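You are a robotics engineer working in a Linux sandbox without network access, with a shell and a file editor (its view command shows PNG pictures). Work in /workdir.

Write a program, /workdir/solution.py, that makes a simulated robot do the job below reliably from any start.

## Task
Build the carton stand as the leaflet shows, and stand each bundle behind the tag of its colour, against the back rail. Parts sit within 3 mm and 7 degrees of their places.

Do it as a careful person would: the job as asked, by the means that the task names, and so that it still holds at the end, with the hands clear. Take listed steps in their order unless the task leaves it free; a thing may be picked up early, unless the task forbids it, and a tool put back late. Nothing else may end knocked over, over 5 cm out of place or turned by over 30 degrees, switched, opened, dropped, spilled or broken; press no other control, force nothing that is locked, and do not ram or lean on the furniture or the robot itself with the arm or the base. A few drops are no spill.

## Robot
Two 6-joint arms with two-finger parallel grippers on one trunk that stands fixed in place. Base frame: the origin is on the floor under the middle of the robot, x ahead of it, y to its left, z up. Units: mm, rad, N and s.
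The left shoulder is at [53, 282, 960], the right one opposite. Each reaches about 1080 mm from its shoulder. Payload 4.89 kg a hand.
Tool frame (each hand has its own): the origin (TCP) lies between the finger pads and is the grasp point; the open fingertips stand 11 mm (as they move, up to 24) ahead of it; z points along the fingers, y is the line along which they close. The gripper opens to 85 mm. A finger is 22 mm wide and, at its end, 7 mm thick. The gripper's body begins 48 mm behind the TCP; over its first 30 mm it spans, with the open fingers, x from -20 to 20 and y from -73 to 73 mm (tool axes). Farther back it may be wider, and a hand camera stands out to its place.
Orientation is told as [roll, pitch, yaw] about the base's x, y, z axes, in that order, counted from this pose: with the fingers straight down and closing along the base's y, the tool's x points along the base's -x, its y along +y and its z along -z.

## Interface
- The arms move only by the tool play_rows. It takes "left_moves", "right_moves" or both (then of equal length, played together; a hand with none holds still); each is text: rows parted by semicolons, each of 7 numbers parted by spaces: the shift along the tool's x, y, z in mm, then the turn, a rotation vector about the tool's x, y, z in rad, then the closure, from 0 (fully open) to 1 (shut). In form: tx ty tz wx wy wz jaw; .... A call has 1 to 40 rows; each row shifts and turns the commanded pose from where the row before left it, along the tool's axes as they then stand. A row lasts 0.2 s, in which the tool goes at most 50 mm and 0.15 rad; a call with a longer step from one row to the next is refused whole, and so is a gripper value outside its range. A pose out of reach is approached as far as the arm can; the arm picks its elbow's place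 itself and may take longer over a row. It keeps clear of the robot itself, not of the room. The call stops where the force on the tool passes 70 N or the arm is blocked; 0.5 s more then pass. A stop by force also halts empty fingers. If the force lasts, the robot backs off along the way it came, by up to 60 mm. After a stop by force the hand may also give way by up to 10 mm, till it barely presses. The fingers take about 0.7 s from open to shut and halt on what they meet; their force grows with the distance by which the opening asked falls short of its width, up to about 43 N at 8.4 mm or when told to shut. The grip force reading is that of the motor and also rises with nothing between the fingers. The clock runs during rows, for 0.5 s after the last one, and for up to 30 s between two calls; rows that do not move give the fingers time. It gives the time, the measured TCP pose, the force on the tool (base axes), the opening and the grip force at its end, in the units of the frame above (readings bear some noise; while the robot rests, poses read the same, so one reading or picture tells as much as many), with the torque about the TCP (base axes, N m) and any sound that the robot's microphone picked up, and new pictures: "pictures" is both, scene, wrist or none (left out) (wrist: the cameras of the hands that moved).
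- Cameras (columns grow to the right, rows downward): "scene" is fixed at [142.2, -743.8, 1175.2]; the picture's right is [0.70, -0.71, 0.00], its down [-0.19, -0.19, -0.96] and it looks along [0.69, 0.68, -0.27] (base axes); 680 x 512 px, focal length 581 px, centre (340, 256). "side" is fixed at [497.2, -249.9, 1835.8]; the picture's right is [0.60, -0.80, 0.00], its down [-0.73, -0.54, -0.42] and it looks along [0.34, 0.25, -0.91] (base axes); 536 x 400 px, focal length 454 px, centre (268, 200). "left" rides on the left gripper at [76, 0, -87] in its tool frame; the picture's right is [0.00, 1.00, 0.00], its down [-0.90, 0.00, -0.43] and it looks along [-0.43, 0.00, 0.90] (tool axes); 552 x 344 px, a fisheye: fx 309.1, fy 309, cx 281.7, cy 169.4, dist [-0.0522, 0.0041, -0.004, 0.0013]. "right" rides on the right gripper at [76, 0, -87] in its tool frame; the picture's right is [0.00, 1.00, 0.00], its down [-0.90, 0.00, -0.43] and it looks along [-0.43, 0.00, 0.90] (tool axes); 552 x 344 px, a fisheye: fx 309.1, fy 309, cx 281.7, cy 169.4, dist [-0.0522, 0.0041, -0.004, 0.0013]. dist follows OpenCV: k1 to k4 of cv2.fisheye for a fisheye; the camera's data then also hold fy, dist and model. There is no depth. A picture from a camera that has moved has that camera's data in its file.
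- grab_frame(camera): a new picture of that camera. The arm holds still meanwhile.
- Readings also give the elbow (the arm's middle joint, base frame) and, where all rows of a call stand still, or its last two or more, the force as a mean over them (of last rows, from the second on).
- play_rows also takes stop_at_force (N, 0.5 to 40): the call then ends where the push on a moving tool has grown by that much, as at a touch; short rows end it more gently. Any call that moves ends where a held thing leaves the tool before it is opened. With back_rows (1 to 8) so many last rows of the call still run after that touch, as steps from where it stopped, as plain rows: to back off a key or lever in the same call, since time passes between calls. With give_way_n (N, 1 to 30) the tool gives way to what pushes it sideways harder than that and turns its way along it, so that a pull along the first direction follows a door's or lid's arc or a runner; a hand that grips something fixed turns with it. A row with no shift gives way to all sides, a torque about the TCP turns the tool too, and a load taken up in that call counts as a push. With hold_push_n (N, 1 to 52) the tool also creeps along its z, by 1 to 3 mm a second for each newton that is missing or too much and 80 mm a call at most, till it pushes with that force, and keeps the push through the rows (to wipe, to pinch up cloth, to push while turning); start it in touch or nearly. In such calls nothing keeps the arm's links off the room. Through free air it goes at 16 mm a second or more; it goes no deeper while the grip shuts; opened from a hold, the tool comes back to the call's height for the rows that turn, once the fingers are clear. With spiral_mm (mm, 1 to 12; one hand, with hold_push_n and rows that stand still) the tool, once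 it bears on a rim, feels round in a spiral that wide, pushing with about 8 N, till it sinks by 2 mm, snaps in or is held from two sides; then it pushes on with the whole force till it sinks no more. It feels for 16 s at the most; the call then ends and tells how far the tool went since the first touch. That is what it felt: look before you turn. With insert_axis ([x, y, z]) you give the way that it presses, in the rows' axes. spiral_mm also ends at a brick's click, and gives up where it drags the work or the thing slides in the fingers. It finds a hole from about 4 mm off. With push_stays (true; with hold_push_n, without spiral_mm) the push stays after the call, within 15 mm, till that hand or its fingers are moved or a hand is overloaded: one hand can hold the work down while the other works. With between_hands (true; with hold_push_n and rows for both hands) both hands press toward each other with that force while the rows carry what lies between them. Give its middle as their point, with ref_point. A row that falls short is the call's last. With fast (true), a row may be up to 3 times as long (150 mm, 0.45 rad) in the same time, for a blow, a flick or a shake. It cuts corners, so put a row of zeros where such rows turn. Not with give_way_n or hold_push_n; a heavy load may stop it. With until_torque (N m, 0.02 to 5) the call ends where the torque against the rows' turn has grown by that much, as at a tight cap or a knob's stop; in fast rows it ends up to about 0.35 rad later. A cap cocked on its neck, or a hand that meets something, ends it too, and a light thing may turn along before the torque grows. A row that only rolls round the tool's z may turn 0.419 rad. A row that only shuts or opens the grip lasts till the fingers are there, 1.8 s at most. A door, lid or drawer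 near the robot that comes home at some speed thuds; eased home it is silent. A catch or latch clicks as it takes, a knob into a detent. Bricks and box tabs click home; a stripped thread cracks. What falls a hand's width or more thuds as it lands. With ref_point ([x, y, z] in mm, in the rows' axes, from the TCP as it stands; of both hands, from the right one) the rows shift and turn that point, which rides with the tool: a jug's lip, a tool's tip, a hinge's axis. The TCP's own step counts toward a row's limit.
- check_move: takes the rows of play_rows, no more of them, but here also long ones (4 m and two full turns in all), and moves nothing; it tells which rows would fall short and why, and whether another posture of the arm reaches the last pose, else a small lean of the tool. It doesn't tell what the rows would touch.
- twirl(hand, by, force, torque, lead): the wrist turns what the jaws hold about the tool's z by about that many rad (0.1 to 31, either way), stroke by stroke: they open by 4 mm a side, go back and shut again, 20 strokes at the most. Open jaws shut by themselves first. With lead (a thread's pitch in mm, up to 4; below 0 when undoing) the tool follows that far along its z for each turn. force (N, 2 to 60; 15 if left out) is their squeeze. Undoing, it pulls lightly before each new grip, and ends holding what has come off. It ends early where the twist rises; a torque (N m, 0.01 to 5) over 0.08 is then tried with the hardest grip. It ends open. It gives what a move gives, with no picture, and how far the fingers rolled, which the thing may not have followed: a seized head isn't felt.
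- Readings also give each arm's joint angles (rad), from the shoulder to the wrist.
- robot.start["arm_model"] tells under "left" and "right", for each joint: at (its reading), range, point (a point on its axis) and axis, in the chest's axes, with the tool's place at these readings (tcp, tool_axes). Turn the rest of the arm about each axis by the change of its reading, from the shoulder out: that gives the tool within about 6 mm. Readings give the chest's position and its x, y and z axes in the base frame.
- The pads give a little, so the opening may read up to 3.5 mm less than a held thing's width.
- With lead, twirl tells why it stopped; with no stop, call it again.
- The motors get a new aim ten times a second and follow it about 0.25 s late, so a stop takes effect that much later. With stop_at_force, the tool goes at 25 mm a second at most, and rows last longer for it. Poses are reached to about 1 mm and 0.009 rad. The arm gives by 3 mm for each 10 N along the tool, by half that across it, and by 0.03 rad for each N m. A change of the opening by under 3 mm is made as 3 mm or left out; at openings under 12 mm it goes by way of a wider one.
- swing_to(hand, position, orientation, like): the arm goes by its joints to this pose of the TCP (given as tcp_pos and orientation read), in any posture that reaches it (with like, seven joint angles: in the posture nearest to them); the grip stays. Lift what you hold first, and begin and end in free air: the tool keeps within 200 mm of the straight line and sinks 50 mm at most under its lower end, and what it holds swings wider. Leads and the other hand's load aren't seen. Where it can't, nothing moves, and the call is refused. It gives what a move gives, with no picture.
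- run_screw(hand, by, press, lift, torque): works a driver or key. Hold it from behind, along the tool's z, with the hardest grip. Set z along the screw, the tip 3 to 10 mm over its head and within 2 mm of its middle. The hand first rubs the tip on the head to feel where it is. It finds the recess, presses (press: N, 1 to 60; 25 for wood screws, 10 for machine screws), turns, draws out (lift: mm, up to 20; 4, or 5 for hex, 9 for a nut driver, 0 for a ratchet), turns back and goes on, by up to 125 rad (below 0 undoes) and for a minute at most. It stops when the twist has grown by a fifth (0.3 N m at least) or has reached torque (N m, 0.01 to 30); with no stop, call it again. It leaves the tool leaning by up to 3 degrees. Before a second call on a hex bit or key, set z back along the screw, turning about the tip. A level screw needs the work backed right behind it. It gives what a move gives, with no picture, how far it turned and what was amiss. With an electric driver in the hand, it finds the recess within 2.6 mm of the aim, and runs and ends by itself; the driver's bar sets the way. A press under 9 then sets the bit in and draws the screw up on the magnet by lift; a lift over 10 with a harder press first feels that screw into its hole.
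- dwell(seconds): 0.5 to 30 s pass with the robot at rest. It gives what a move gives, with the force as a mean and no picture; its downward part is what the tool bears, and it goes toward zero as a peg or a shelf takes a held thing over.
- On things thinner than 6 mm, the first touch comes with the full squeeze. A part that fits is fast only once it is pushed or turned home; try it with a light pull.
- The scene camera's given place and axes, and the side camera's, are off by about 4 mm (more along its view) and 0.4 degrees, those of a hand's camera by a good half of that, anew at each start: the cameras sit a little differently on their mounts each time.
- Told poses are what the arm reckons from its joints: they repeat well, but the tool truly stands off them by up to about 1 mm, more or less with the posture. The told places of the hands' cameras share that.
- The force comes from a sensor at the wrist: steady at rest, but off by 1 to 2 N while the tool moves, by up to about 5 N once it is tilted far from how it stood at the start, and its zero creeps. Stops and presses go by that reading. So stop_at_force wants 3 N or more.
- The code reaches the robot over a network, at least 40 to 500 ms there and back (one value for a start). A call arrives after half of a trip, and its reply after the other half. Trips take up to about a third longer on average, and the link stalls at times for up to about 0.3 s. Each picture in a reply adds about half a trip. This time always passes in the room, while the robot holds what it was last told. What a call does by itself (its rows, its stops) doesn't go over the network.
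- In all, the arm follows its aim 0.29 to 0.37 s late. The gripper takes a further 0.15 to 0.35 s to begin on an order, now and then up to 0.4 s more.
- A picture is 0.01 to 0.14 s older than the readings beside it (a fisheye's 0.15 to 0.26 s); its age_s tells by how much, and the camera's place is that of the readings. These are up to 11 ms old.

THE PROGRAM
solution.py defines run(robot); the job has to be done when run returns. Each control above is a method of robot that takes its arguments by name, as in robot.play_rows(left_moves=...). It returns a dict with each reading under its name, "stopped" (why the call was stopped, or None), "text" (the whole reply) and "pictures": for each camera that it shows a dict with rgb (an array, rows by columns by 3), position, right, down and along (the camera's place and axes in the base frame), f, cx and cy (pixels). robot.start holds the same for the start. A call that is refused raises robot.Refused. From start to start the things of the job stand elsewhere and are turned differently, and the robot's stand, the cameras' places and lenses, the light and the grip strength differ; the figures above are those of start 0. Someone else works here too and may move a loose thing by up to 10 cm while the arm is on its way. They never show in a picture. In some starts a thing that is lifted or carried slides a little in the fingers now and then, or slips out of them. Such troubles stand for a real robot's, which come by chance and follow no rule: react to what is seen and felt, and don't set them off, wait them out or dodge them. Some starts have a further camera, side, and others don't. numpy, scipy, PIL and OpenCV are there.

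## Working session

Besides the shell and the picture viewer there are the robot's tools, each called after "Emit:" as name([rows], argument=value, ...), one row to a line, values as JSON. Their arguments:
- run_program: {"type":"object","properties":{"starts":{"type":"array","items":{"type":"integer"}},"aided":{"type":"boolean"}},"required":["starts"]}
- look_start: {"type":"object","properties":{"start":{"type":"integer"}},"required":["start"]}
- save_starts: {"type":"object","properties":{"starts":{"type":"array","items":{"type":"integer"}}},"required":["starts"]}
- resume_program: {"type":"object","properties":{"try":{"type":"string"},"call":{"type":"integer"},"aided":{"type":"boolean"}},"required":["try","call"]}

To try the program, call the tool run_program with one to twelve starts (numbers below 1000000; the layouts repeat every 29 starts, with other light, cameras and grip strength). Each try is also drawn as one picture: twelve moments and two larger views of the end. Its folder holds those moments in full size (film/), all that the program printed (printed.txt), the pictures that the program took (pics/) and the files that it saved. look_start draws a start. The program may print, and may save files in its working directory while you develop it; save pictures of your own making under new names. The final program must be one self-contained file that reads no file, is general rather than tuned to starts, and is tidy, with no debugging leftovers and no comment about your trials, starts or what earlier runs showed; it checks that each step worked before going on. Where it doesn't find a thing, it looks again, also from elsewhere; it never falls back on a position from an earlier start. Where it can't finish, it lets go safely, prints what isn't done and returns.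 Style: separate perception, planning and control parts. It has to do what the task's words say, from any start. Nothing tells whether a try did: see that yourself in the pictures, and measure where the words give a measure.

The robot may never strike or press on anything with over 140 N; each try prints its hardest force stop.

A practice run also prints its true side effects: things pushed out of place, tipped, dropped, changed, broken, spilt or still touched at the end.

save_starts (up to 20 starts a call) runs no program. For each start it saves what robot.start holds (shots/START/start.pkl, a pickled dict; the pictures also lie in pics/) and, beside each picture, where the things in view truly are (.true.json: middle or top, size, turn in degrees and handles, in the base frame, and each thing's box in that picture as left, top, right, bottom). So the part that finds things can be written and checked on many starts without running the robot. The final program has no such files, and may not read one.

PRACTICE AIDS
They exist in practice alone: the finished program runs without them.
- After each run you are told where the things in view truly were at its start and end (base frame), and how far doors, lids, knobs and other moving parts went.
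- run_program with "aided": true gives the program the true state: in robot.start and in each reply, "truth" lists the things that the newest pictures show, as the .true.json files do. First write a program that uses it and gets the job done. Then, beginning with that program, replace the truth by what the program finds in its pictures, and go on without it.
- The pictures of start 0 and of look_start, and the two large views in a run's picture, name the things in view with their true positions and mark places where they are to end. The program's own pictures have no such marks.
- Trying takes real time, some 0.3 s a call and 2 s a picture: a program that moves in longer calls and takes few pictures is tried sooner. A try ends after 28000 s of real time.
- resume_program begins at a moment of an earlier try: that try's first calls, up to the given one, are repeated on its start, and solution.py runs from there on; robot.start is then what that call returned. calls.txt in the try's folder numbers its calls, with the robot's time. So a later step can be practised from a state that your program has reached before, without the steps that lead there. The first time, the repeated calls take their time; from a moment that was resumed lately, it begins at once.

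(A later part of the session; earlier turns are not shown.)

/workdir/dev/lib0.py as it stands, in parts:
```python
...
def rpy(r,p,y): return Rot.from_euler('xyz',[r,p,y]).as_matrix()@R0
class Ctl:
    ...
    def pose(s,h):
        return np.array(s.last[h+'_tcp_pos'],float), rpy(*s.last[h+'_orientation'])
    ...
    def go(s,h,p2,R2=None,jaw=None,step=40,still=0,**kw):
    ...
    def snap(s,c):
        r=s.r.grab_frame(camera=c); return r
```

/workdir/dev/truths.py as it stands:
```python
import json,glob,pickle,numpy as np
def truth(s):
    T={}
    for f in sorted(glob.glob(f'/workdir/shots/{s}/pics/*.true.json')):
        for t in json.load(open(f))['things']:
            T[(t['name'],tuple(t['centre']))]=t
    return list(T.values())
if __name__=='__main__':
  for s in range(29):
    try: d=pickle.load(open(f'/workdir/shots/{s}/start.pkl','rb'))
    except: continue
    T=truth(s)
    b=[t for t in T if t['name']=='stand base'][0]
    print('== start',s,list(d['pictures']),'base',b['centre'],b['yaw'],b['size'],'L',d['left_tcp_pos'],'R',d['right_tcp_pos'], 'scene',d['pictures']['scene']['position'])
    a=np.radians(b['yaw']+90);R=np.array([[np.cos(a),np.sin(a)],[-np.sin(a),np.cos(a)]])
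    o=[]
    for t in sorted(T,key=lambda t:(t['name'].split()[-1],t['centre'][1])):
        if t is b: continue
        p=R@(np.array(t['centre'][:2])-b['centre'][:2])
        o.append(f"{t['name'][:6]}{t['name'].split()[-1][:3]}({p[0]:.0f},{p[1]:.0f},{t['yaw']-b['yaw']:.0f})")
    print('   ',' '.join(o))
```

View /workdir/dev/a.png

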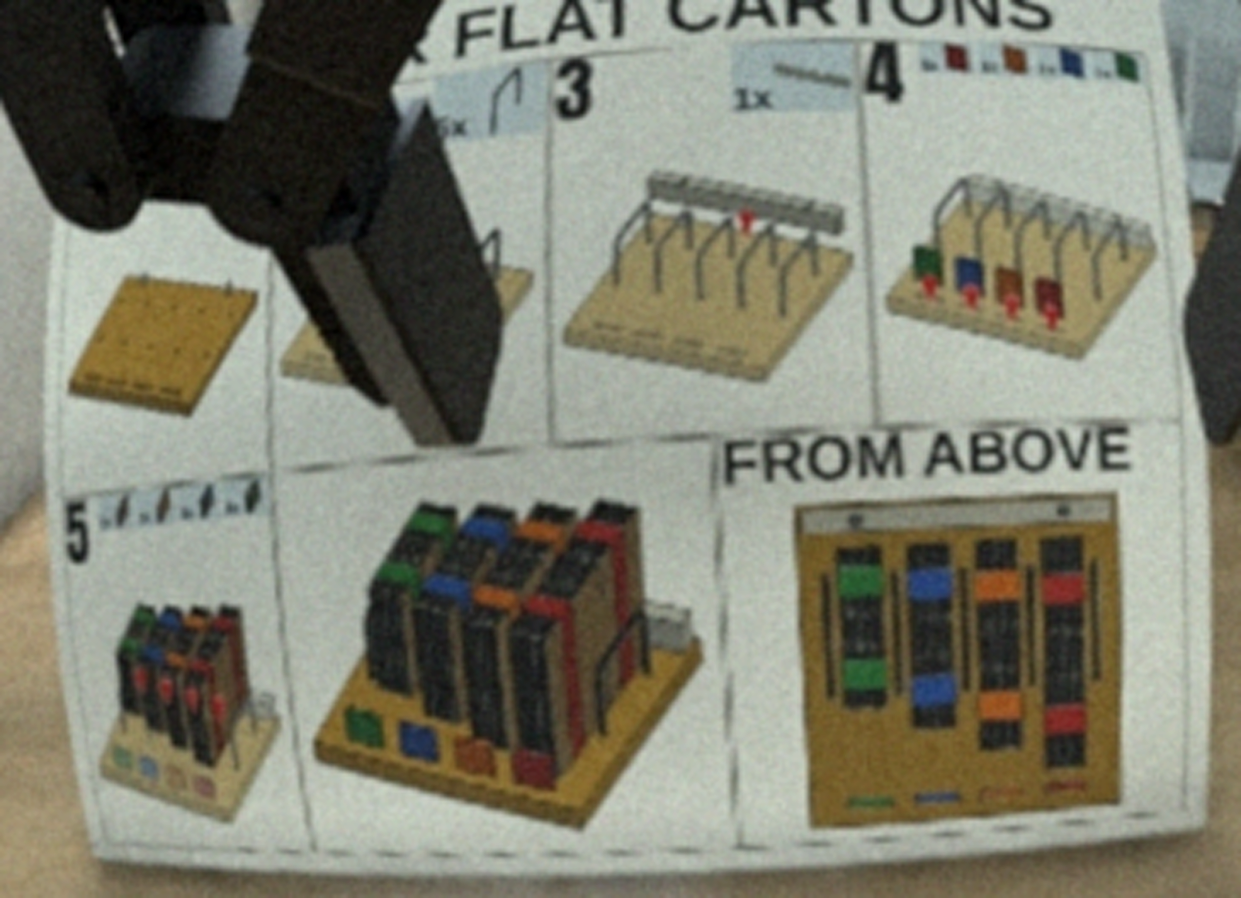

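View /workdir/dev/b.png

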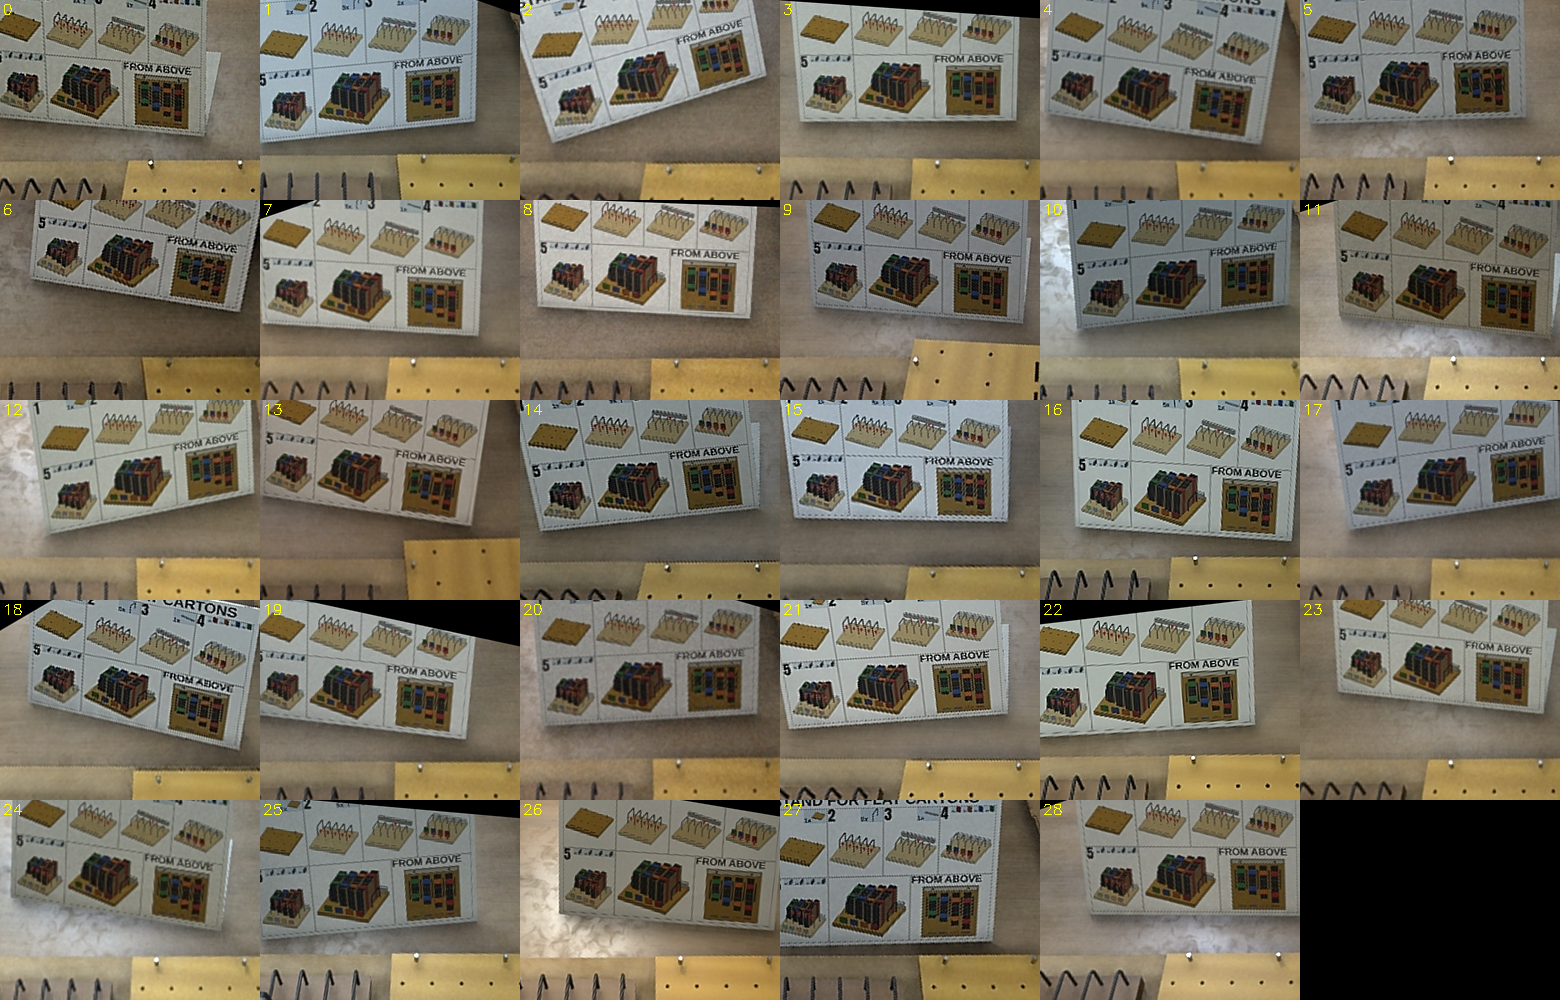

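```bash
cd /workdir; cat > dev/cam0.py <<'E'
import numpy as np,cv2,json
class Cam:
    def __init__(s,d):
        s.p=np.array(d['position'],float);R=np.array([d['right'],d['down'],d['along']],float)
        u,_,v=np.linalg.svd(R);s.R=u@v
        s.f=np.array([d['f'],d.get('fy',d['f'])]);s.c=np.array([d['cx'],d['cy']]);s.k=d.get('dist') if d.get('model')=='fisheye' else None
        s.rgb=d.get('rgb')
    def proj(s,P):
        q=(np.asarray(P,float)-s.p)@s.R.T
        if s.k is None: return q[...,:2]/q[...,2:]*s.f+s.c
        r=np.hypot(q[...,0],q[...,1])+1e-9;t=np.arctan2(r,q[...,2]);k=s.k
        td=t*(1+k[0]*t**2+k[1]*t**4+k[2]*t**6+k[3]*t**8)
        return q[...,:2]*(td/r)[...,None]*s.f+s.c
    def ray(s,uv):
        m=(np.asarray(uv,float)-s.c)/s.f
        if s.k is None: d=np.concatenate([m,np.ones(m.shape[:-1]+(1,))],-1)
        else:
            td=np.linalg.norm(m,axis=-1)+1e-9;t=td.copy();k=s.k
            for _ in range(10): t=td/(1+k[0]*t**2+k[1]*t**4+k[2]*t**6+k[3]*t**8)
            d=np.concatenate([m*(np.sin(t)/td)[...,None],np.cos(t)[...,None]],-1)
        d=d@s.R;return d/np.linalg.norm(d,axis=-1,keepdims=True)
    def onz(s,uv,z):
        d=s.ray(uv);return s.p+d*((z-s.p[2])/d[...,2])[...,None]
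def load(f):
    d=json.load(open(f[:-4]+'.json'));d['rgb']=cv2.imread(f)[...,::-1].copy();return Cam(d)
def rect(c,o,yaw,z,half,res):
    g=np.arange(-half,half,res)+res/2
    v,u=np.meshgrid(-g,-g)   # up = +x, left = +y
    P=np.stack([o[0]+u*np.cos(yaw)-v*np.sin(yaw),o[1]+u*np.sin(yaw)+v*np.cos(yaw),u*0+z],-1)
    m=c.proj(P).astype('f');return cv2.remap(c.rgb,m[...,0],m[...,1],cv2.INTER_CUBIC)
E
python3 - <<'E'
import sys;sys.path.insert(0,'dev')
from cam0 import *
from scipy import ndimage as ni
np.set_printoptions(precision=1,suppress=True,linewidth=170)
yaw=np.radians(2);o=np.array([898,-81])
for z in (774,778,782):
  print('z',z)
  for f in ['016_right','018_right','020_right','023_right','009_left']:
    c=load(f'runs/004_start0/pics/{f}.png');im=rect(c,o,yaw,z,130,0.25)
    g=im[...,0].astype('f');bg=cv2.medianBlur(im[...,0],101).astype('f')
    m=(g<0.6*bg)&(bg>100);l,n=ni.label(m);out=[]
    for i,sl in enumerate(ni.find_objects(l)):
        mm=l[sl]==i+1;a=mm.sum()/16
        if 8<a<450:
            y,x=np.nonzero(mm);out.append((130-(y.mean()+sl[0].start+.5)*.25,130-(x.mean()+sl[1].start+.5)*.25,a,y.std()*.25,x.std()*.25))
    out=np.array([q for q in out if abs(q[0])<120 and abs(q[1])<115])
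    print(f,' '.join('(%.1f,%.1f|%.0f)'%tuple(q[:3]) for q in out))
c=load('runs/004_start0/pics/020_right.png');a=rect(c,o,yaw,778,140,0.33)
c=load('runs/004_start0/pics/016_right.png');b=rect(c,o,yaw,778,140,0.33)
cv2.imwrite('dev/a.png',np.hstack([a,b])[...,::-1])
E
```

```text
z 774
016_right (110.8,81.9|38) (110.6,-80.1|18) (68.5,-103.5|35) (68.1,53.4|34) (68.4,-51.3|33) (68.3,1.1|32) (0.2,80.9|51) (-0.6,102.0|14) (-22.0,0.6|36) (-21.9,-51.6|36) (-21.8,-104.0|35) (-22.2,53.2|34) (-22.4,105.8|35) (-108.3,-78.6|242) (-108.5,-25.6|236) (-108.7,27.1|242) (-108.9,79.2|244)
018_right (113.5,82.1|52) (112.0,-81.1|16) (70.5,-51.7|37) (70.3,53.3|36) (70.4,0.7|36) (70.6,-104.1|34) (70.6,104.9|21) (-20.3,0.4|39) (-20.0,-104.7|38) (-20.2,-52.2|37) (-20.5,53.1|38) (-29.4,88.1|48) (-30.5,103.4|16) (-107.0,-78.8|248) (-107.3,26.6|253) (-107.2,-26.2|248) (-107.6,79.5|254)
020_right (113.7,82.5|47) (113.1,-80.4|32) (71.0,-103.9|35) (70.7,53.7|36) (70.9,1.1|36) (71.0,-51.4|35) (-18.9,87.1|46) (-19.8,-51.9|38) (-19.6,-104.4|37) (-19.9,0.8|39) (-20.1,53.4|39) (-20.7,106.3|33) (-106.8,-25.8|248) (-106.6,-78.3|246) (-107.0,27.0|250) (-107.2,79.7|250)
023_right (108.4,79.5|16) (71.6,106.1|31) (71.8,-51.0|31) (71.8,-103.3|30) (71.7,1.2|33) (71.4,53.8|32) (-18.5,0.9|38) (-18.4,-51.6|37) (-17.8,-103.2|24) (-18.6,105.8|32) (-18.7,53.4|39) (-91.6,102.8|67) (-104.8,-25.9|249) (-105.0,-76.1|212) (-105.0,27.0|254) (-105.2,79.4|252)
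009_left (72.1,99.2|27) (72.1,45.9|26) (72.4,-60.6|20) (72.3,-7.4|20) (72.4,-113.7|18) (-19.8,99.2|31) (-19.9,46.1|31) (-19.7,-7.0|24) (-19.6,-60.4|21) (-19.6,-113.5|17) (-107.3,72.3|205) (-107.5,19.6|215) (-107.5,-33.3|206) (-107.5,-86.4|202)
z 778
016_right (108.0,80.4|37) (107.8,-79.8|18) (66.1,-51.3|32) (66.1,-102.9|34) (65.8,52.1|33) (66.0,0.5|31) (-1.3,79.4|51) (-2.1,100.2|14) (-23.3,0.0|36) (-23.2,-51.6|35) (-23.1,-103.4|34) (-23.7,104.0|34) (-23.5,52.1|33) (-108.6,-78.3|236) (-108.9,-25.9|231) (-109.1,26.2|237) (-109.3,77.8|239)
018_right (110.0,80.6|51) (108.6,-80.2|16) (67.6,-51.1|36) (67.4,52.3|35) (67.5,0.5|35) (67.6,-102.8|33) (67.7,103.1|20) (-21.9,0.2|38) (-21.6,-103.4|37) (-21.7,-51.6|36) (-22.1,52.1|37) (-30.8,86.7|48) (-31.9,101.6|16) (-38.5,-114.8|16) (-107.2,-77.9|241) (-107.6,26.0|244) (-107.4,-26.0|240) (-107.8,78.1|247)
020_right (110.2,81.0|47) (109.6,-79.5|31) (68.1,-102.6|34) (67.9,52.7|35) (68.0,0.8|35) (68.1,-50.9|34) (-20.3,85.6|46) (-21.3,-51.3|36) (-21.1,-103.1|36) (-21.4,0.6|38) (-21.6,52.4|38) (-22.2,104.5|33) (-107.0,-25.6|241) (-106.9,-77.4|240) (-107.2,26.3|243) (-107.4,78.3|243)
023_right (101.9,78.2|16) (65.9,-101.2|29) (65.7,104.3|30) (65.9,-49.9|30) (65.6,52.9|31) (65.8,1.4|32) (-22.8,52.6|37) (-22.7,1.0|36) (-22.6,-50.4|36) (-22.0,-101.1|23) (-22.8,104.0|32) (-94.3,101.1|67) (-107.6,-74.6|206) (-107.4,-25.2|241) (-107.7,78.0|241) (-107.6,26.7|242)
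009_left (70.6,101.2|27) (70.5,48.6|25) (70.8,-4.1|20) (70.8,-56.7|20) (70.8,-109.2|18) (-20.3,101.3|30) (-20.4,48.7|30) (-20.2,-3.8|24) (-20.1,-56.5|21) (-20.1,-109.0|16) (-106.8,74.7|200) (-106.9,22.6|210) (-106.9,-29.7|201) (-106.9,-82.2|197)
z 782
016_right (105.1,78.9|36) (105.0,-79.4|18) (63.7,-51.3|31) (63.7,-102.3|33) (63.4,51.0|32) (63.6,-0.1|30) (-2.8,77.9|51) (-3.7,98.4|14) (-24.6,-0.6|35) (-24.5,-51.6|34) (-24.4,-102.8|33) (-24.8,50.9|32) (-25.0,102.2|33) (-108.9,-77.9|230) (-109.2,-26.2|227) (-109.4,25.3|231) (-109.6,76.2|233)
018_right (106.5,79.2|50) (105.1,-79.2|16) (83.6,114.3|21) (64.5,51.3|34) (64.7,-50.6|35) (64.8,-101.5|32) (64.6,0.3|34) (64.8,101.3|20) (-23.4,-0.1|37) (-23.1,-102.1|36) (-23.3,-51.1|35) (-23.6,51.1|36) (-32.2,85.2|49) (-33.3,99.7|16) (-39.8,-113.3|16) (-107.7,-25.9|232) (-107.5,-77.0|233) (-107.8,25.3|237) (-108.1,76.7|239)
020_right (106.7,79.6|46) (106.0,-78.5|31) (95.2,114.2|21) (65.1,0.6|34) (65.2,-101.2|33) (65.0,51.6|34) (65.2,-50.4|32) (-21.8,84.0|46) (-22.8,-50.8|35) (-22.6,-101.7|35) (-22.9,0.3|36) (-23.1,51.3|36) (-23.7,102.6|32) (-107.2,-25.5|234) (-107.0,-76.5|230) (-107.4,25.7|235) (-107.6,76.9|236)
023_right (95.4,76.8|15) (60.0,-99.1|28) (59.9,102.5|29) (60.0,1.5|31) (60.1,-48.8|28) (59.7,52.0|30) (-27.0,51.7|36) (-26.9,1.2|35) (-26.7,-49.3|35) (-26.2,-99.0|22) (-26.9,102.2|31) (-97.1,99.2|66) (-109.9,-24.6|231) (-110.1,-73.2|203) (-110.1,26.4|235) (-110.2,76.7|233)
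009_left (69.0,103.3|26) (69.0,51.2|24) (69.2,-0.8|20) (69.2,-52.8|20) (69.3,-104.7|18) (-20.8,103.3|30) (-20.9,51.4|30) (-20.7,-0.5|23) (-20.6,-52.6|20) (-20.6,-104.5|15) (-106.3,77.1|196) (-106.4,25.6|206) (-106.4,-26.2|196) (-106.4,-78.0|193)
```

View /workdir/dev/a.png

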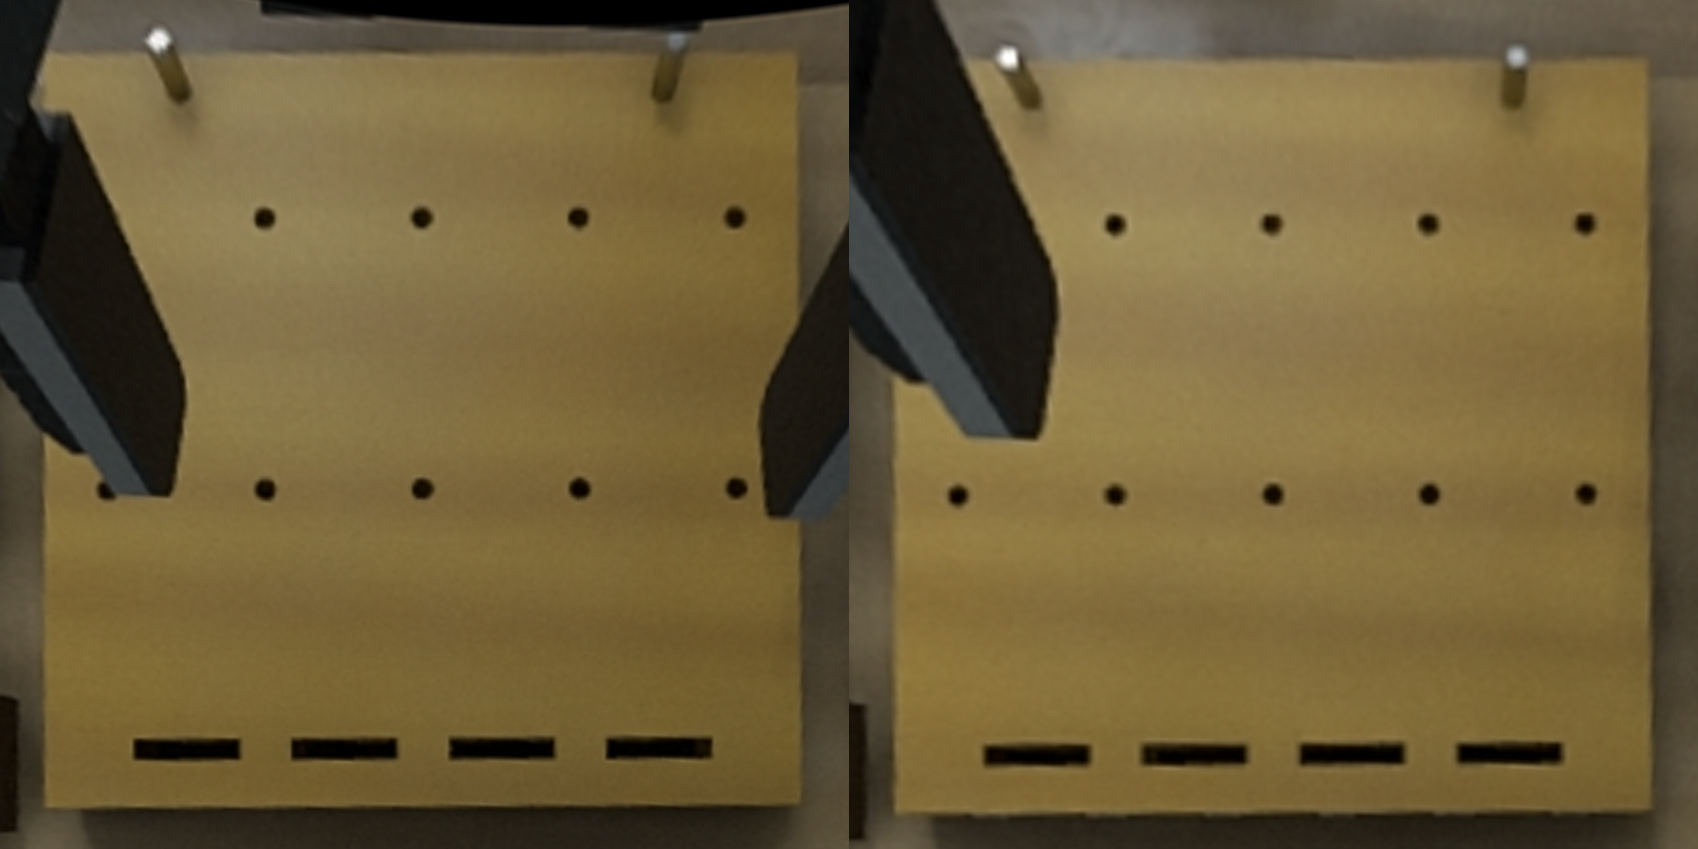

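```bash
cd /workdir
cat > dev/kin0.py <<'E'
import numpy as np,pickle
from scipy.spatial.transform import Rotation as Rot
d=pickle.load(open('/workdir/shots/0/start.pkl','rb'))
for h in('left','right'):
    m=d['arm_model'][h]
    # back to zero configuration
    P=np.array(m['point']);A=np.array(m['axis']);t=np.array(m['tcp']);R=np.array(m['tool_axes']).T
    for j in range(7):
        if j==2: continue
        r=Rot.from_rotvec(-A[j]/np.linalg.norm(A[j])*m['at'][j]).as_matrix()
        for k in range(j+1,7): P[k]=P[j]+r@(P[k]-P[j]);A[k]=r@A[k]
        t=P[j]+r@(t-P[j]);R=r@R
    np.set_printoptions(precision=2,suppress=True)
    print(h);print(np.hstack([P,A]));print(t);print(R)
for s in range(0,29,4):
    d=pickle.load(open(f'/workdir/shots/{s}/start.pkl','rb'))
    print(s,d['chest position'],d['arm_model']['left']['point'][0],{k:d['pictures']['left'][k] for k in('f','fy','cx','cy','dist')},d['pictures']['left']['rgb'].shape,d['pictures']['right']['f'],d['pictures']['scene']['rgb'].shape)
d=pickle.load(open(f'/workdir/shots/12/start.pkl','rb'));print(d['text'])
E
python3 dev/kin0.py
```

```text
left
[[ 60.   420.     0.     0.     0.    -1.  ]
 [ 59.97 282.04   0.    -0.     1.     0.  ]
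 [ 59.97 282.04   0.     0.     0.     0.  ]
 [ 60.04 413.04 425.02  -0.     1.     0.  ]
 [ 60.03 412.99 816.99   0.    -1.     0.  ]
 [ 60.06 286.04 816.99   1.     0.    -0.  ]
 [160.   185.95 817.06  -0.     1.     0.  ]]
[160.05  43.95 817.08]
[[-1. -0.  0.]
 [-0.  0. -1.]
 [ 0. -1. -0.]]
right
[[  60.   -420.      0.      0.      0.      1.  ]
 [  59.99 -281.99    0.      0.      1.      0.  ]
 [  59.99 -281.99    0.      0.      0.      0.  ]
 [  59.98 -413.05  424.96    0.      1.     -0.  ]
 [  59.92 -413.03  816.99   -0.     -1.     -0.  ]
 [  59.96 -286.    816.99   -1.      0.      0.  ]
 [ 159.94 -186.04  816.93    0.      1.     -0.  ]]
[159.88 -43.94 816.96]
[[-1.  0.  0.]
 [ 0.  0.  1.]
 [ 0.  1. -0.]]
0 [0.0, 0.1, 960.0] [60.0, 420.0, 0.0] {'f': 309.1, 'fy': 309.0, 'cx': 281.7, 'cy': 169.4, 'dist': array([-0.05,  0.  , -0.  ,  0.  ])} (344, 552, 3) 309.1 (512, 680, 3)
4 [0.1, 0.1, 960.1] [60.0, 420.0, 0.0] {'f': 309.1, 'fy': 309.0, 'cx': 281.7, 'cy': 169.4, 'dist': array([-0.05,  0.  , -0.  ,  0.  ])} (344, 552, 3) 309.1 (512, 680, 3)
8 [0.0, 0.1, 960.1] [60.0, 420.0, 0.0] {'f': 309.1, 'fy': 309.0, 'cx': 281.7, 'cy': 169.4, 'dist': array([-0.05,  0.  , -0.  ,  0.  ])} (344, 552, 3) 309.1 (512, 680, 3)
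12 [-0.0, 0.0, 959.8] [60.0, 420.0, 0.0] {'f': 309.1, 'fy': 309.0, 'cx': 281.7, 'cy': 169.4, 'dist': array([-0.05,  0.  , -0.  ,  0.  ])} (344, 552, 3) 309.1 (512, 680, 3)
16 [-0.0, -0.0, 960.0] [60.0, 420.0, 0.0] {'f': 309.1, 'fy': 309.0, 'cx': 281.7, 'cy': 169.4, 'dist': array([-0.05,  0.  , -0.  ,  0.  ])} (344, 552, 3) 309.1 (512, 680, 3)
20 [0.0, -0.2, 960.0] [60.0, 420.0, 0.0] {'f': 309.1, 'fy': 309.0, 'cx': 281.7, 'cy': 169.4, 'dist': array([-0.05,  0.  , -0.  ,  0.  ])} (344, 552, 3) 309.1 (512, 680, 3)
24 [0.0, -0.1, 960.0] [60.0, 420.0, 0.0] {'f': 309.1, 'fy': 309.0, 'cx': 281.7, 'cy': 169.4, 'dist': array([-0.05,  0.  , -0.  ,  0.  ])} (344, 552, 3) 309.1 (512, 680, 3)
28 [0.0, 0.1, 960.1] [60.0, 420.0, 0.0] {'f': 309.1, 'fy': 309.0, 'cx': 281.7, 'cy': 169.4, 'dist': array([-0.05,  0.  , -0.  ,  0.  ])} (344, 552, 3) 309.1 (512, 680, 3)
clock: 0.0
left_tcp_pos: [605.2, 217.7, 1052.6]
left_orientation: [0.0, -0.002, 0.0]
left_contact_force: [0.0, 0.0, 0.0]
left_torque: [0.0, 0.0, 0.0]
left_finger_gap: 85.2
left_grip_force: 0.0
left_joint angles: [0.122, 0.194, 0.0, 1.588, 1.784, 1.571, 0.122]
left_elbow: [140.9, 403.0, 1377.2]
right_tcp_pos: [370.7, -640.6, 1018.7]
right_orientation: [0.0, 0.0, 0.0]
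right_contact_force: [0.0, 0.0, 0.0]
right_torque: [0.0, 0.0, 0.0]
right_finger_gap: 85.2
right_grip_force: 0.1
right_joint angles: [-0.976, -0.288, 0.0, 2.135, 1.848, 1.571, -0.976]
right_elbow: [-1.9, -316.2, 1367.9]
chest position: [-0.0, 0.0, 959.8]
chest axes: [[1.0, -0.0002, 0.0], [0.0002, 1.0, 0.0], [0.0, 0.0, 1.0]]
```

```bash
cd /workdir; grep -h -o '{"name": "stand board"[^}]*}' shots/*/pics/*.true.json | head -2; cat shots/*/pics/*.true.json | grep -o '"name": "[^"]*"' | sort | uniq -c
cat >> dev/lib0.py <<'E'
def stretch(h,p,R):
    """distance shoulder->wrist1 (max 817)"""
    sg=1 if h=='left' else -1
    z=R[...,2];d=p-242*z-np.array([60,420*sg,960.])
    r=np.hypot(d[...,0],d[...,1]);phi=np.arctan2(d[...,1],d[...,0])+sg*np.arcsin(134/r)
    e=np.stack([np.cos(phi),np.sin(phi),0*phi],-1);n=np.stack([-np.sin(phi),np.cos(phi),0*phi],-1)
    a=np.cross(z,n);a/=np.linalg.norm(a,axis=-1,keepdims=True)
    w=d-100*a
    return np.hypot((w*e).sum(-1),w[...,2])
E
python3 - <<'E'
import sys;sys.path.insert(0,'dev')
from lib0 import *
from truths import truth
print(stretch('right',np.array([856.7,-283.1,1021.1]),rpy(0.004,.218,0)))
def need(h,p,yaw,signs=(1,-1),lim=808,up=30):
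    best=None
    for t in range(0,66,5):
        for s in signs:
            R=rpy(0,-s*np.radians(t),yaw)
            D=max(stretch(h,p,R),stretch(h,p+[0,0,up],R))
            if D<lim: return '%3d'%(s*t)
            best=min(best or 1e9,D)
    return '!%d'%best
for s in range(29):
    b=[t for t in truth(s) if t['name']=='stand base'][0];ya=np.radians(b['yaw']+90)
    W=lambda u,v,z:np.array([b['centre'][0]+u*np.cos(ya)-v*np.sin(ya),b['centre'][1]+u*np.sin(ya)+v*np.cos(ya),z])
    print('%2d'%s,b['centre'][:2],'hoopL',*[need('left',W(25,v,860),ya) for v in(104,0,-104)],'| hoopR',*[need('right',W(25,v,860),ya) for v in(104,0,-104)],'| rail L,R',need('left',W(111,0,812),ya+np.pi/2),need('right',W(111,0,812),ya+np.pi/2),'| tagL',need('left',W(-106,-78,820),ya),need('left',W(-106,-78,820),ya+np.pi/2),'| bunR',need('right',W(40,78,882),ya,up=90),need('right',W(10,-78,918),ya,up=90))
E
```

```text
{"name": "stand board", "centre": [805.0, -120.0, 754.0], "size": [800.0, 330.0, 8.0], "yaw": -90.0, "tilt": 0, "foot_top_z": [750.0, 758.0], "box": [-34, 98, 271, 274]}
{"name": "stand board", "centre": [805.0, -120.0, 754.0], "size": [800.0, 330.0, 8.0], "yaw": -90.0, "tilt": 0, "foot_top_z": [750.0, 758.0], "box": [92, 121, 558, 281]}
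    116 "name": "back rail"
    116 "name": "blue size tag"
    116 "name": "blue-banded bundle"
    116 "name": "green size tag"
    116 "name": "green-banded bundle"
    116 "name": "orange size tag"
    116 "name": "orange-banded bundle"
    116 "name": "red size tag"
    116 "name": "red-banded bundle"
    116 "name": "stand base"
     12 "name": "stand board"
    104 "name": "tag holder"
    580 "name": "wire hoop"
816.5970514143623
 0 [898.0, -81.0] hoopL  15  30 !831 | hoopR  20  10   0 | rail L,R !882 !856 | tagL  10 -15 | bunR  25  10
 1 [835.0, -120.0] hoopL   5  20  50 | hoopR   0   0   0 | rail L,R !844  25 | tagL   5  -5 | bunR   5   0
 2 [849.0, -88.0] hoopL   5  20  45 | hoopR  10   0   0 | rail L,R !844  45 | tagL   0   0 | bunR  15   0
 3 [801.0, -32.0] hoopL   0   0  15 | hoopR   5   0   0 | rail L,R -30  20 | tagL   0   0 | bunR  10   0
 4 [893.0, -82.0] hoopL  15  30 !825 | hoopR  20  10   0 | rail L,R !881 !847 | tagL  10 -10 | bunR  25   5
 5 [835.0, -70.0] hoopL   0  15  30 | hoopR  10   0   0 | rail L,R !825  35 | tagL   0   0 | bunR  15   0
 6 [785.0, -70.0] hoopL   0   0  20 | hoopR   0   0   0 | rail L,R -35   0 | tagL   0   0 | bunR   0   0
 7 [804.0, 26.0] hoopL   0   0  10 | hoopR  15   0   0 | rail L,R -20  40 | tagL   0   0 | bunR  20   0
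 8 [894.0, -127.0] hoopL  20  40 !853 | hoopR  15   5   0 | rail L,R !902 !839 | tagL  20 -20 | bunR  20   5
 9 [811.0, -70.0] hoopL   0   0 -50 | hoopR   0   0  20 | rail L,R   0   0 | tagL !820 -40 | bunR   0  20
10 [835.0, -20.0] hoopL   0   5  20 | hoopR  15   0   0 | rail L,R -65  45 | tagL   0   0 | bunR  20   0
11 [885.0, -120.0] hoopL  15  35 !841 | hoopR  15   5   0 | rail L,R !891 !831 | tagL  15 -15 | bunR  20   0
12 [853.0, -138.0] hoopL  10  30 !836 | hoopR   5   0   0 | rail L,R !862  50 | tagL  15 -15 | bunR  10   0
13 [870.0, 17.0] hoopL   0   0 !814 | hoopR   0  20 !842 | rail L,R   0 -20 | tagL !832 -40 | bunR   0 !823
14 [840.0, -27.0] hoopL   0  10  25 | hoopR  15   0   0 | rail L,R !814  50 | tagL   0   0 | bunR  20   0
15 [847.0, -27.0] hoopL   0  10  25 | hoopR  15   5   0 | rail L,R !821  60 | tagL   0   0 | bunR  20   0
16 [850.0, -180.0] hoopL  15  40 !862 | hoopR   0   0   0 | rail L,R !881  30 | tagL  25 -20 | bunR   5   0
17 [885.0, -20.0] hoopL   5  15  35 | hoopR  25  10   5 | rail L,R !856 !846 | tagL   0   0 | bunR  30  10
18 [842.0, -181.0] hoopL  15  35 !851 | hoopR   0   0   0 | rail L,R !881  15 | tagL  20 -20 | bunR   5   0
19 [835.0, -20.0] hoopL   0   5  20 | hoopR  15   0   0 | rail L,R -65  45 | tagL   0   0 | bunR  20   0
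20 [785.0, -180.0] hoopL   0  20 !815 | hoopR   0   0   0 | rail L,R !826   0 | tagL   5  -5 | bunR   0   0
21 [801.0, -80.0] hoopL   0   5  25 | hoopR   0   0   0 | rail L,R -45  10 | tagL   0   0 | bunR   5   0
22 [901.0, -136.0] hoopL  25  45 !867 | hoopR  15   5   0 | rail L,R !909 !850 | tagL  25 -25 | bunR  20   5
23 [885.0, -20.0] hoopL   5  15  35 | hoopR  25  10   5 | rail L,R !856 !846 | tagL   0   0 | bunR  30  10
24 [857.0, 28.0] hoopL   0   5  20 | hoopR  25  10   0 | rail L,R !809 !838 | tagL   0   0 | bunR  30  10
25 [785.0, -70.0] hoopL   0   0  20 | hoopR   0   0   0 | rail L,R -35   0 | tagL   0   0 | bunR   0   0
26 [855.0, -38.0] hoopL   0  15  30 | hoopR  15   5   0 | rail L,R !826 !820 | tagL   0   0 | bunR  20   0
27 [885.0, -20.0] hoopL   5  15  35 | hoopR  25  10   5 | rail L,R !856 !846 | tagL   0   0 | bunR  30  10
28 [889.0, -69.0] hoopL  10  25 !810 | hoopR  20  10   0 | rail L,R !876 !840 | tagL   5  -5 | bunR  25   5
```

```bash
cd /workdir; cat dev/lib0.py - > solution.py <<'E'
def run(robot):
    c=Ctl(robot)
    h='right'
    def row(t,**kw):
        c.last=l=robot.play_rows(right_moves=t,**kw)
        print(t[:40],'|',l['clock'],l[h+'_tcp_pos'],l[h+'_orientation'],l[h+'_contact_force'],l[h+'_finger_gap'],l[h+'_grip_force'],l['stopped'])
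    c.go(h,[650,-120,1050],rpy(0,0,0))
    for i in range(3):
        c.last=l=robot.dwell(seconds=0.5);print(l['clock'],l[h+'_tcp_pos'],l[h+'_orientation'])
    for i in range(2): row('0 0 0 0 0 0 0')
    for i in range(5): row('0.3 0 0 0 0 0 0')
    for i in range(5): row('-0.3 0 0 0 0 0 0')
    for i in range(3): row('0 0.5 0 0 0 0 0')
    for i in range(3): row('0 -0.5 0 0 0 0 0')
    for i in range(3): row('0 0 0.5 0 0 0 0')
    for i in range(3): row('0 0 0 0 0 0.004 0')
    for i in range(3): row('0 0 0 0 0 -0.004 0')
    for i in range(2):
        row('0 30 0 0 0 0 0;0 0 0 0 0 0 0;0 0 0 0 0 0 0');row('0 -30 0 0 0 0 0;0 0 0 0 0 0 0;0 0 0 0 0 0 0')
    # silhouettes
    c.go('left',[650,170,1120],rpy(0,0,-np.pi/2)@Rot.from_rotvec([0,-1.12,0]).as_matrix(),still=3)
    c.go(h,[650,-90,1010],rpy(0,0,0),still=3);c.snap('left')
    c.go(h,[650,-90,1010],rpy(0,0,np.pi/2),still=3);c.snap('left')
    for j in(0.5,0.75,0.93,1.0):
        c.go(h,[650,-90,1010],rpy(0,0,np.pi/2),jaw=j,still=6);c.snap('left');c.snap('right')
    c.go('left',[600,300,1120],rpy(0,0,0))
    # rail
    ya=np.radians(2)
    c.go(h,[733,-87,900],rpy(0,0,ya+np.pi/2),jaw=0.55,still=2);c.snap(h)
    c.go(h,[733,-87,790],still=1)
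    c.last=robot.dwell(seconds=1);print(c.last['right_contact_force'])
    c.go(h,[733,-87,790],jaw=1,still=6)
    c.go(h,[733,-87,830],still=2);c.snap(h)
    c.last=robot.dwell(seconds=1);print(c.last['right_contact_force'],c.last['right_torque'])
    c.go(h,[713,-87,830])
    c.go(h,[713,-87,785],stop_at_force=5,step=5)
    c.go(h,c.pose(h)[0],jaw=0.55,still=5)
    c.go(h,[713,-87,900])
    c.go(h,[870,-82,830],rpy(0,-0.2,ya),jaw=0)
    c.go(h,[870,-82,785],stop_at_force=5,step=5)
    row(';'.join(['0 0 0 0 0 0 0']*3),hold_push_n=20)
    row(';'.join(['2.45 0 -0.5 0 0 0 0']*16),hold_push_n=20)
    print(c.last['text'])
    c.go(h,c.pose(h)[0]+[0,0,100]);r=c.snap(h);print(r['truth'][0] if isinstance(r['truth'],list) else r['truth'])
E
```

```text
(no output)
```

Emit:
run_program(starts=[0], aided=true)

```text
start 0: the program ran to its end; ended at 101 s after 71 calls; force stops 0; side effects: none; picture: runs/005_start0/film.png
truly, at the start (base frame, mm): stand base middle [898.0, -81.0, 778.0], turned -88.0 degrees; wire hoop middle [905.0, 279.0, 805.0], turned -88.0 degrees; wire hoop middle [907.0, 234.0, 805.0], turned -88.0 degrees; wire hoop middle [909.0, 189.0, 805.0], turned -88.0 degrees; wire hoop middle [910.0, 144.0, 805.0], turned -88.0 degrees; wire hoop middle [912.0, 99.0, 805.0], turned -88.0 degrees; back rail middle [733.0, -87.0, 772.0], turned -88.0 degrees; green size tag middle [780.0, 152.0, 787.0], turned -88.0 degrees; green-banded bundle middle [897.0, -323.0, 808.0], turned -88.0 degrees; blue size tag middle [775.0, 280.0, 787.0], turned -88.0 degrees; blue-banded bundle middle [901.0, -455.0, 813.0], turned -88.0 degrees; orange size tag middle [782.0, 88.0, 787.0], turned -88.0 degrees; orange-banded bundle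 middle [894.0, -257.0, 819.0], turned -88.0 degrees; red size tag middle [778.0, 216.0, 787.0], turned -88.0 degrees; red-banded bundle middle [899.0, -389.0, 826.0], turned -88.0 degrees; tag holder middle [779.0, 184.0, 767.0], turned -88.0 degrees
truly, at the end (base frame, mm): stand base middle [898.0, -81.0, 778.0], turned -88.0 degrees; wire hoop middle [905.0, 279.0, 805.0], turned -88.0 degrees; wire hoop middle [907.0, 234.0, 805.0], turned -88.0 degrees; wire hoop middle [909.0, 189.0, 805.0], turned -88.0 degrees; wire hoop middle [910.0, 144.0, 805.0], turned -88.0 degrees; wire hoop middle [912.0, 99.0, 805.0], turned -88.0 degrees; back rail middle [712.0, -87.0, 772.0], turned -88.0 degrees; green size tag middle [780.0, 152.0, 787.0], turned -88.0 degrees; green-banded bundle middle [897.0, -323.0, 808.0], turned -88.0 degrees; blue size tag middle [775.0, 280.0, 787.0], turned -88.0 degrees; blue-banded bundle middle [901.0, -455.0, 813.0], turned -88.0 degrees; orange size tag middle [782.0, 88.0, 787.0], turned -88.0 degrees; orange-banded bundle middle [894.0, -257.0, 819.0], turned -88.0 degrees; red size tag middle [778.0, 216.0, 787.0], turned -88.0 degrees; red-banded bundle middle [899.0, -389.0, 826.0], turned -88.0 degrees; stand board middle [868.0, -82.0, 754.0], turned -88.0 degrees
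 [713.7, -86.9, 830.8] [0.0, 0.004, 1.608] F [0.6, 0.5, -0.1] T [-0.05, 0.07, 0.01] gap 18.1 42.9 
right t=82.8 aim [713 -87 785] at [712.4, -86.7, 789.5] [0.0, 0.004, 1.608] F [0.0, -0.2, 1.2] T [0.0, -0.01, -0.01] gap 18.1 42.7 stopped in row 10 (right hand): the force on the tool changed by as much as was asked; the commanded pose now lies on the row's line, as far along as the tool got
right t=85.7 aim [712.4 -86.7 789.5] at [712.4, -86.7, 789.5] [0.0, 0.004, 1.608] F [0.2, -0.1, 0.0] T [0.01, 0.01, 0.03] gap 38.1 0.0 
right t=87.2 aim [713 -87 900] at [712.8, -87.6, 899.7] [0.0, 0.004, 1.608] F [0.5, 0.4, -0.7] T [-0.05, 0.06, 0.0] gap 38.1 0.1 
right t=90.8 aim [870 -82 830] at [870.1, -82.2, 829.6] [-0.004, -0.197, 0.028] F [0.6, 0.1, 0.1] T [-0.02, 0.06, 0.01] gap 85.3 0.0 
right t=93.5 aim [870 -82 785] at [869.9, -82.4, 792.4] [-0.002, -0.199, 0.03] F [-0.8, -0.5, 1.4] T [0.03, -0.06, 0.03] gap 85.3 0.5 stopped in row 9 (right hand): the force on the tool changed by as much as was asked; the commanded pose now lies on the row's line, as far along as the tool got
0 0 0 0 0 0 0;0 0 0 0 0 0 0;0 0 0 0 0 0  | 94.9 [870.9, -81.9, 792.1] [-0.004, -0.199, 0.03] [-9.8, -0.6, 17.4] 86.1 1.9 None
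2.45 0 -0.5 0 0 0 0;2.45 0 -0.5 0 0 0 0; | 99.0 [838.0, -84.3, 788.4] [0.0, -0.209, 0.028] [11.3, 0.3, 20.1] 88.0 3.1 None
clock: 99.0
left_tcp_pos: [600.1, 299.8, 1120.5]
left_orientation: [0.002, 0.002, -0.002]
left_contact_force: [0.3, -1.0, 0.8]
left_torque: [0.14, 0.05, 0.0]
left_finger_gap: 85.3
left_grip_force: 0.1
left_joint angles: [-0.024, 0.11, 0.0, 1.511, 1.618, 1.573, -0.026]
left_elbow: [107.0, 414.1, 1381.9]
right_tcp_pos: [838.0, -84.3, 788.4]
right_orientation: [0.0, -0.209, 0.028]
right_contact_force: [11.3, 0.3, 20.1]
right_torque: [-0.16, 0.16, 0.04]
right_finger_gap: 88.0
right_grip_force: 3.1
right_joint angles: [0.262, 0.974, 0.0, 1.117, 2.293, 1.62, 0.229]
right_elbow: [397.9, -321.9, 1198.9]
right joints allow a turn about the tool's z of: [2.793, -3.142]
chest position: [-0.0, -0.3, 960.0]
chest axes: [[1.0, 0.0, 0.0003], [0.0, 1.0, -0.0001], [-0.0003, 0.0001, 1.0]]
right t=100.2 aim [838.  -84.3 888.4] at [833.6, -84.0, 851.1] [0.0, -0.197, 0.028] F [0.2, 0.0, -0.2] T [0.0, 0.02, 0.0] gap 85.3 0.1 stopped in row 3 (right hand): the held thing left the tool; the commanded pose is now the measured one
{'name': 'stand base', 'centre': [898.0, -81.0, 778.0], 'size': [250.0, 250.0, 40.0], 'yaw': -88.0, 'tilt': 0, 'foot_top_z': [758.0, 798.0]}
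```

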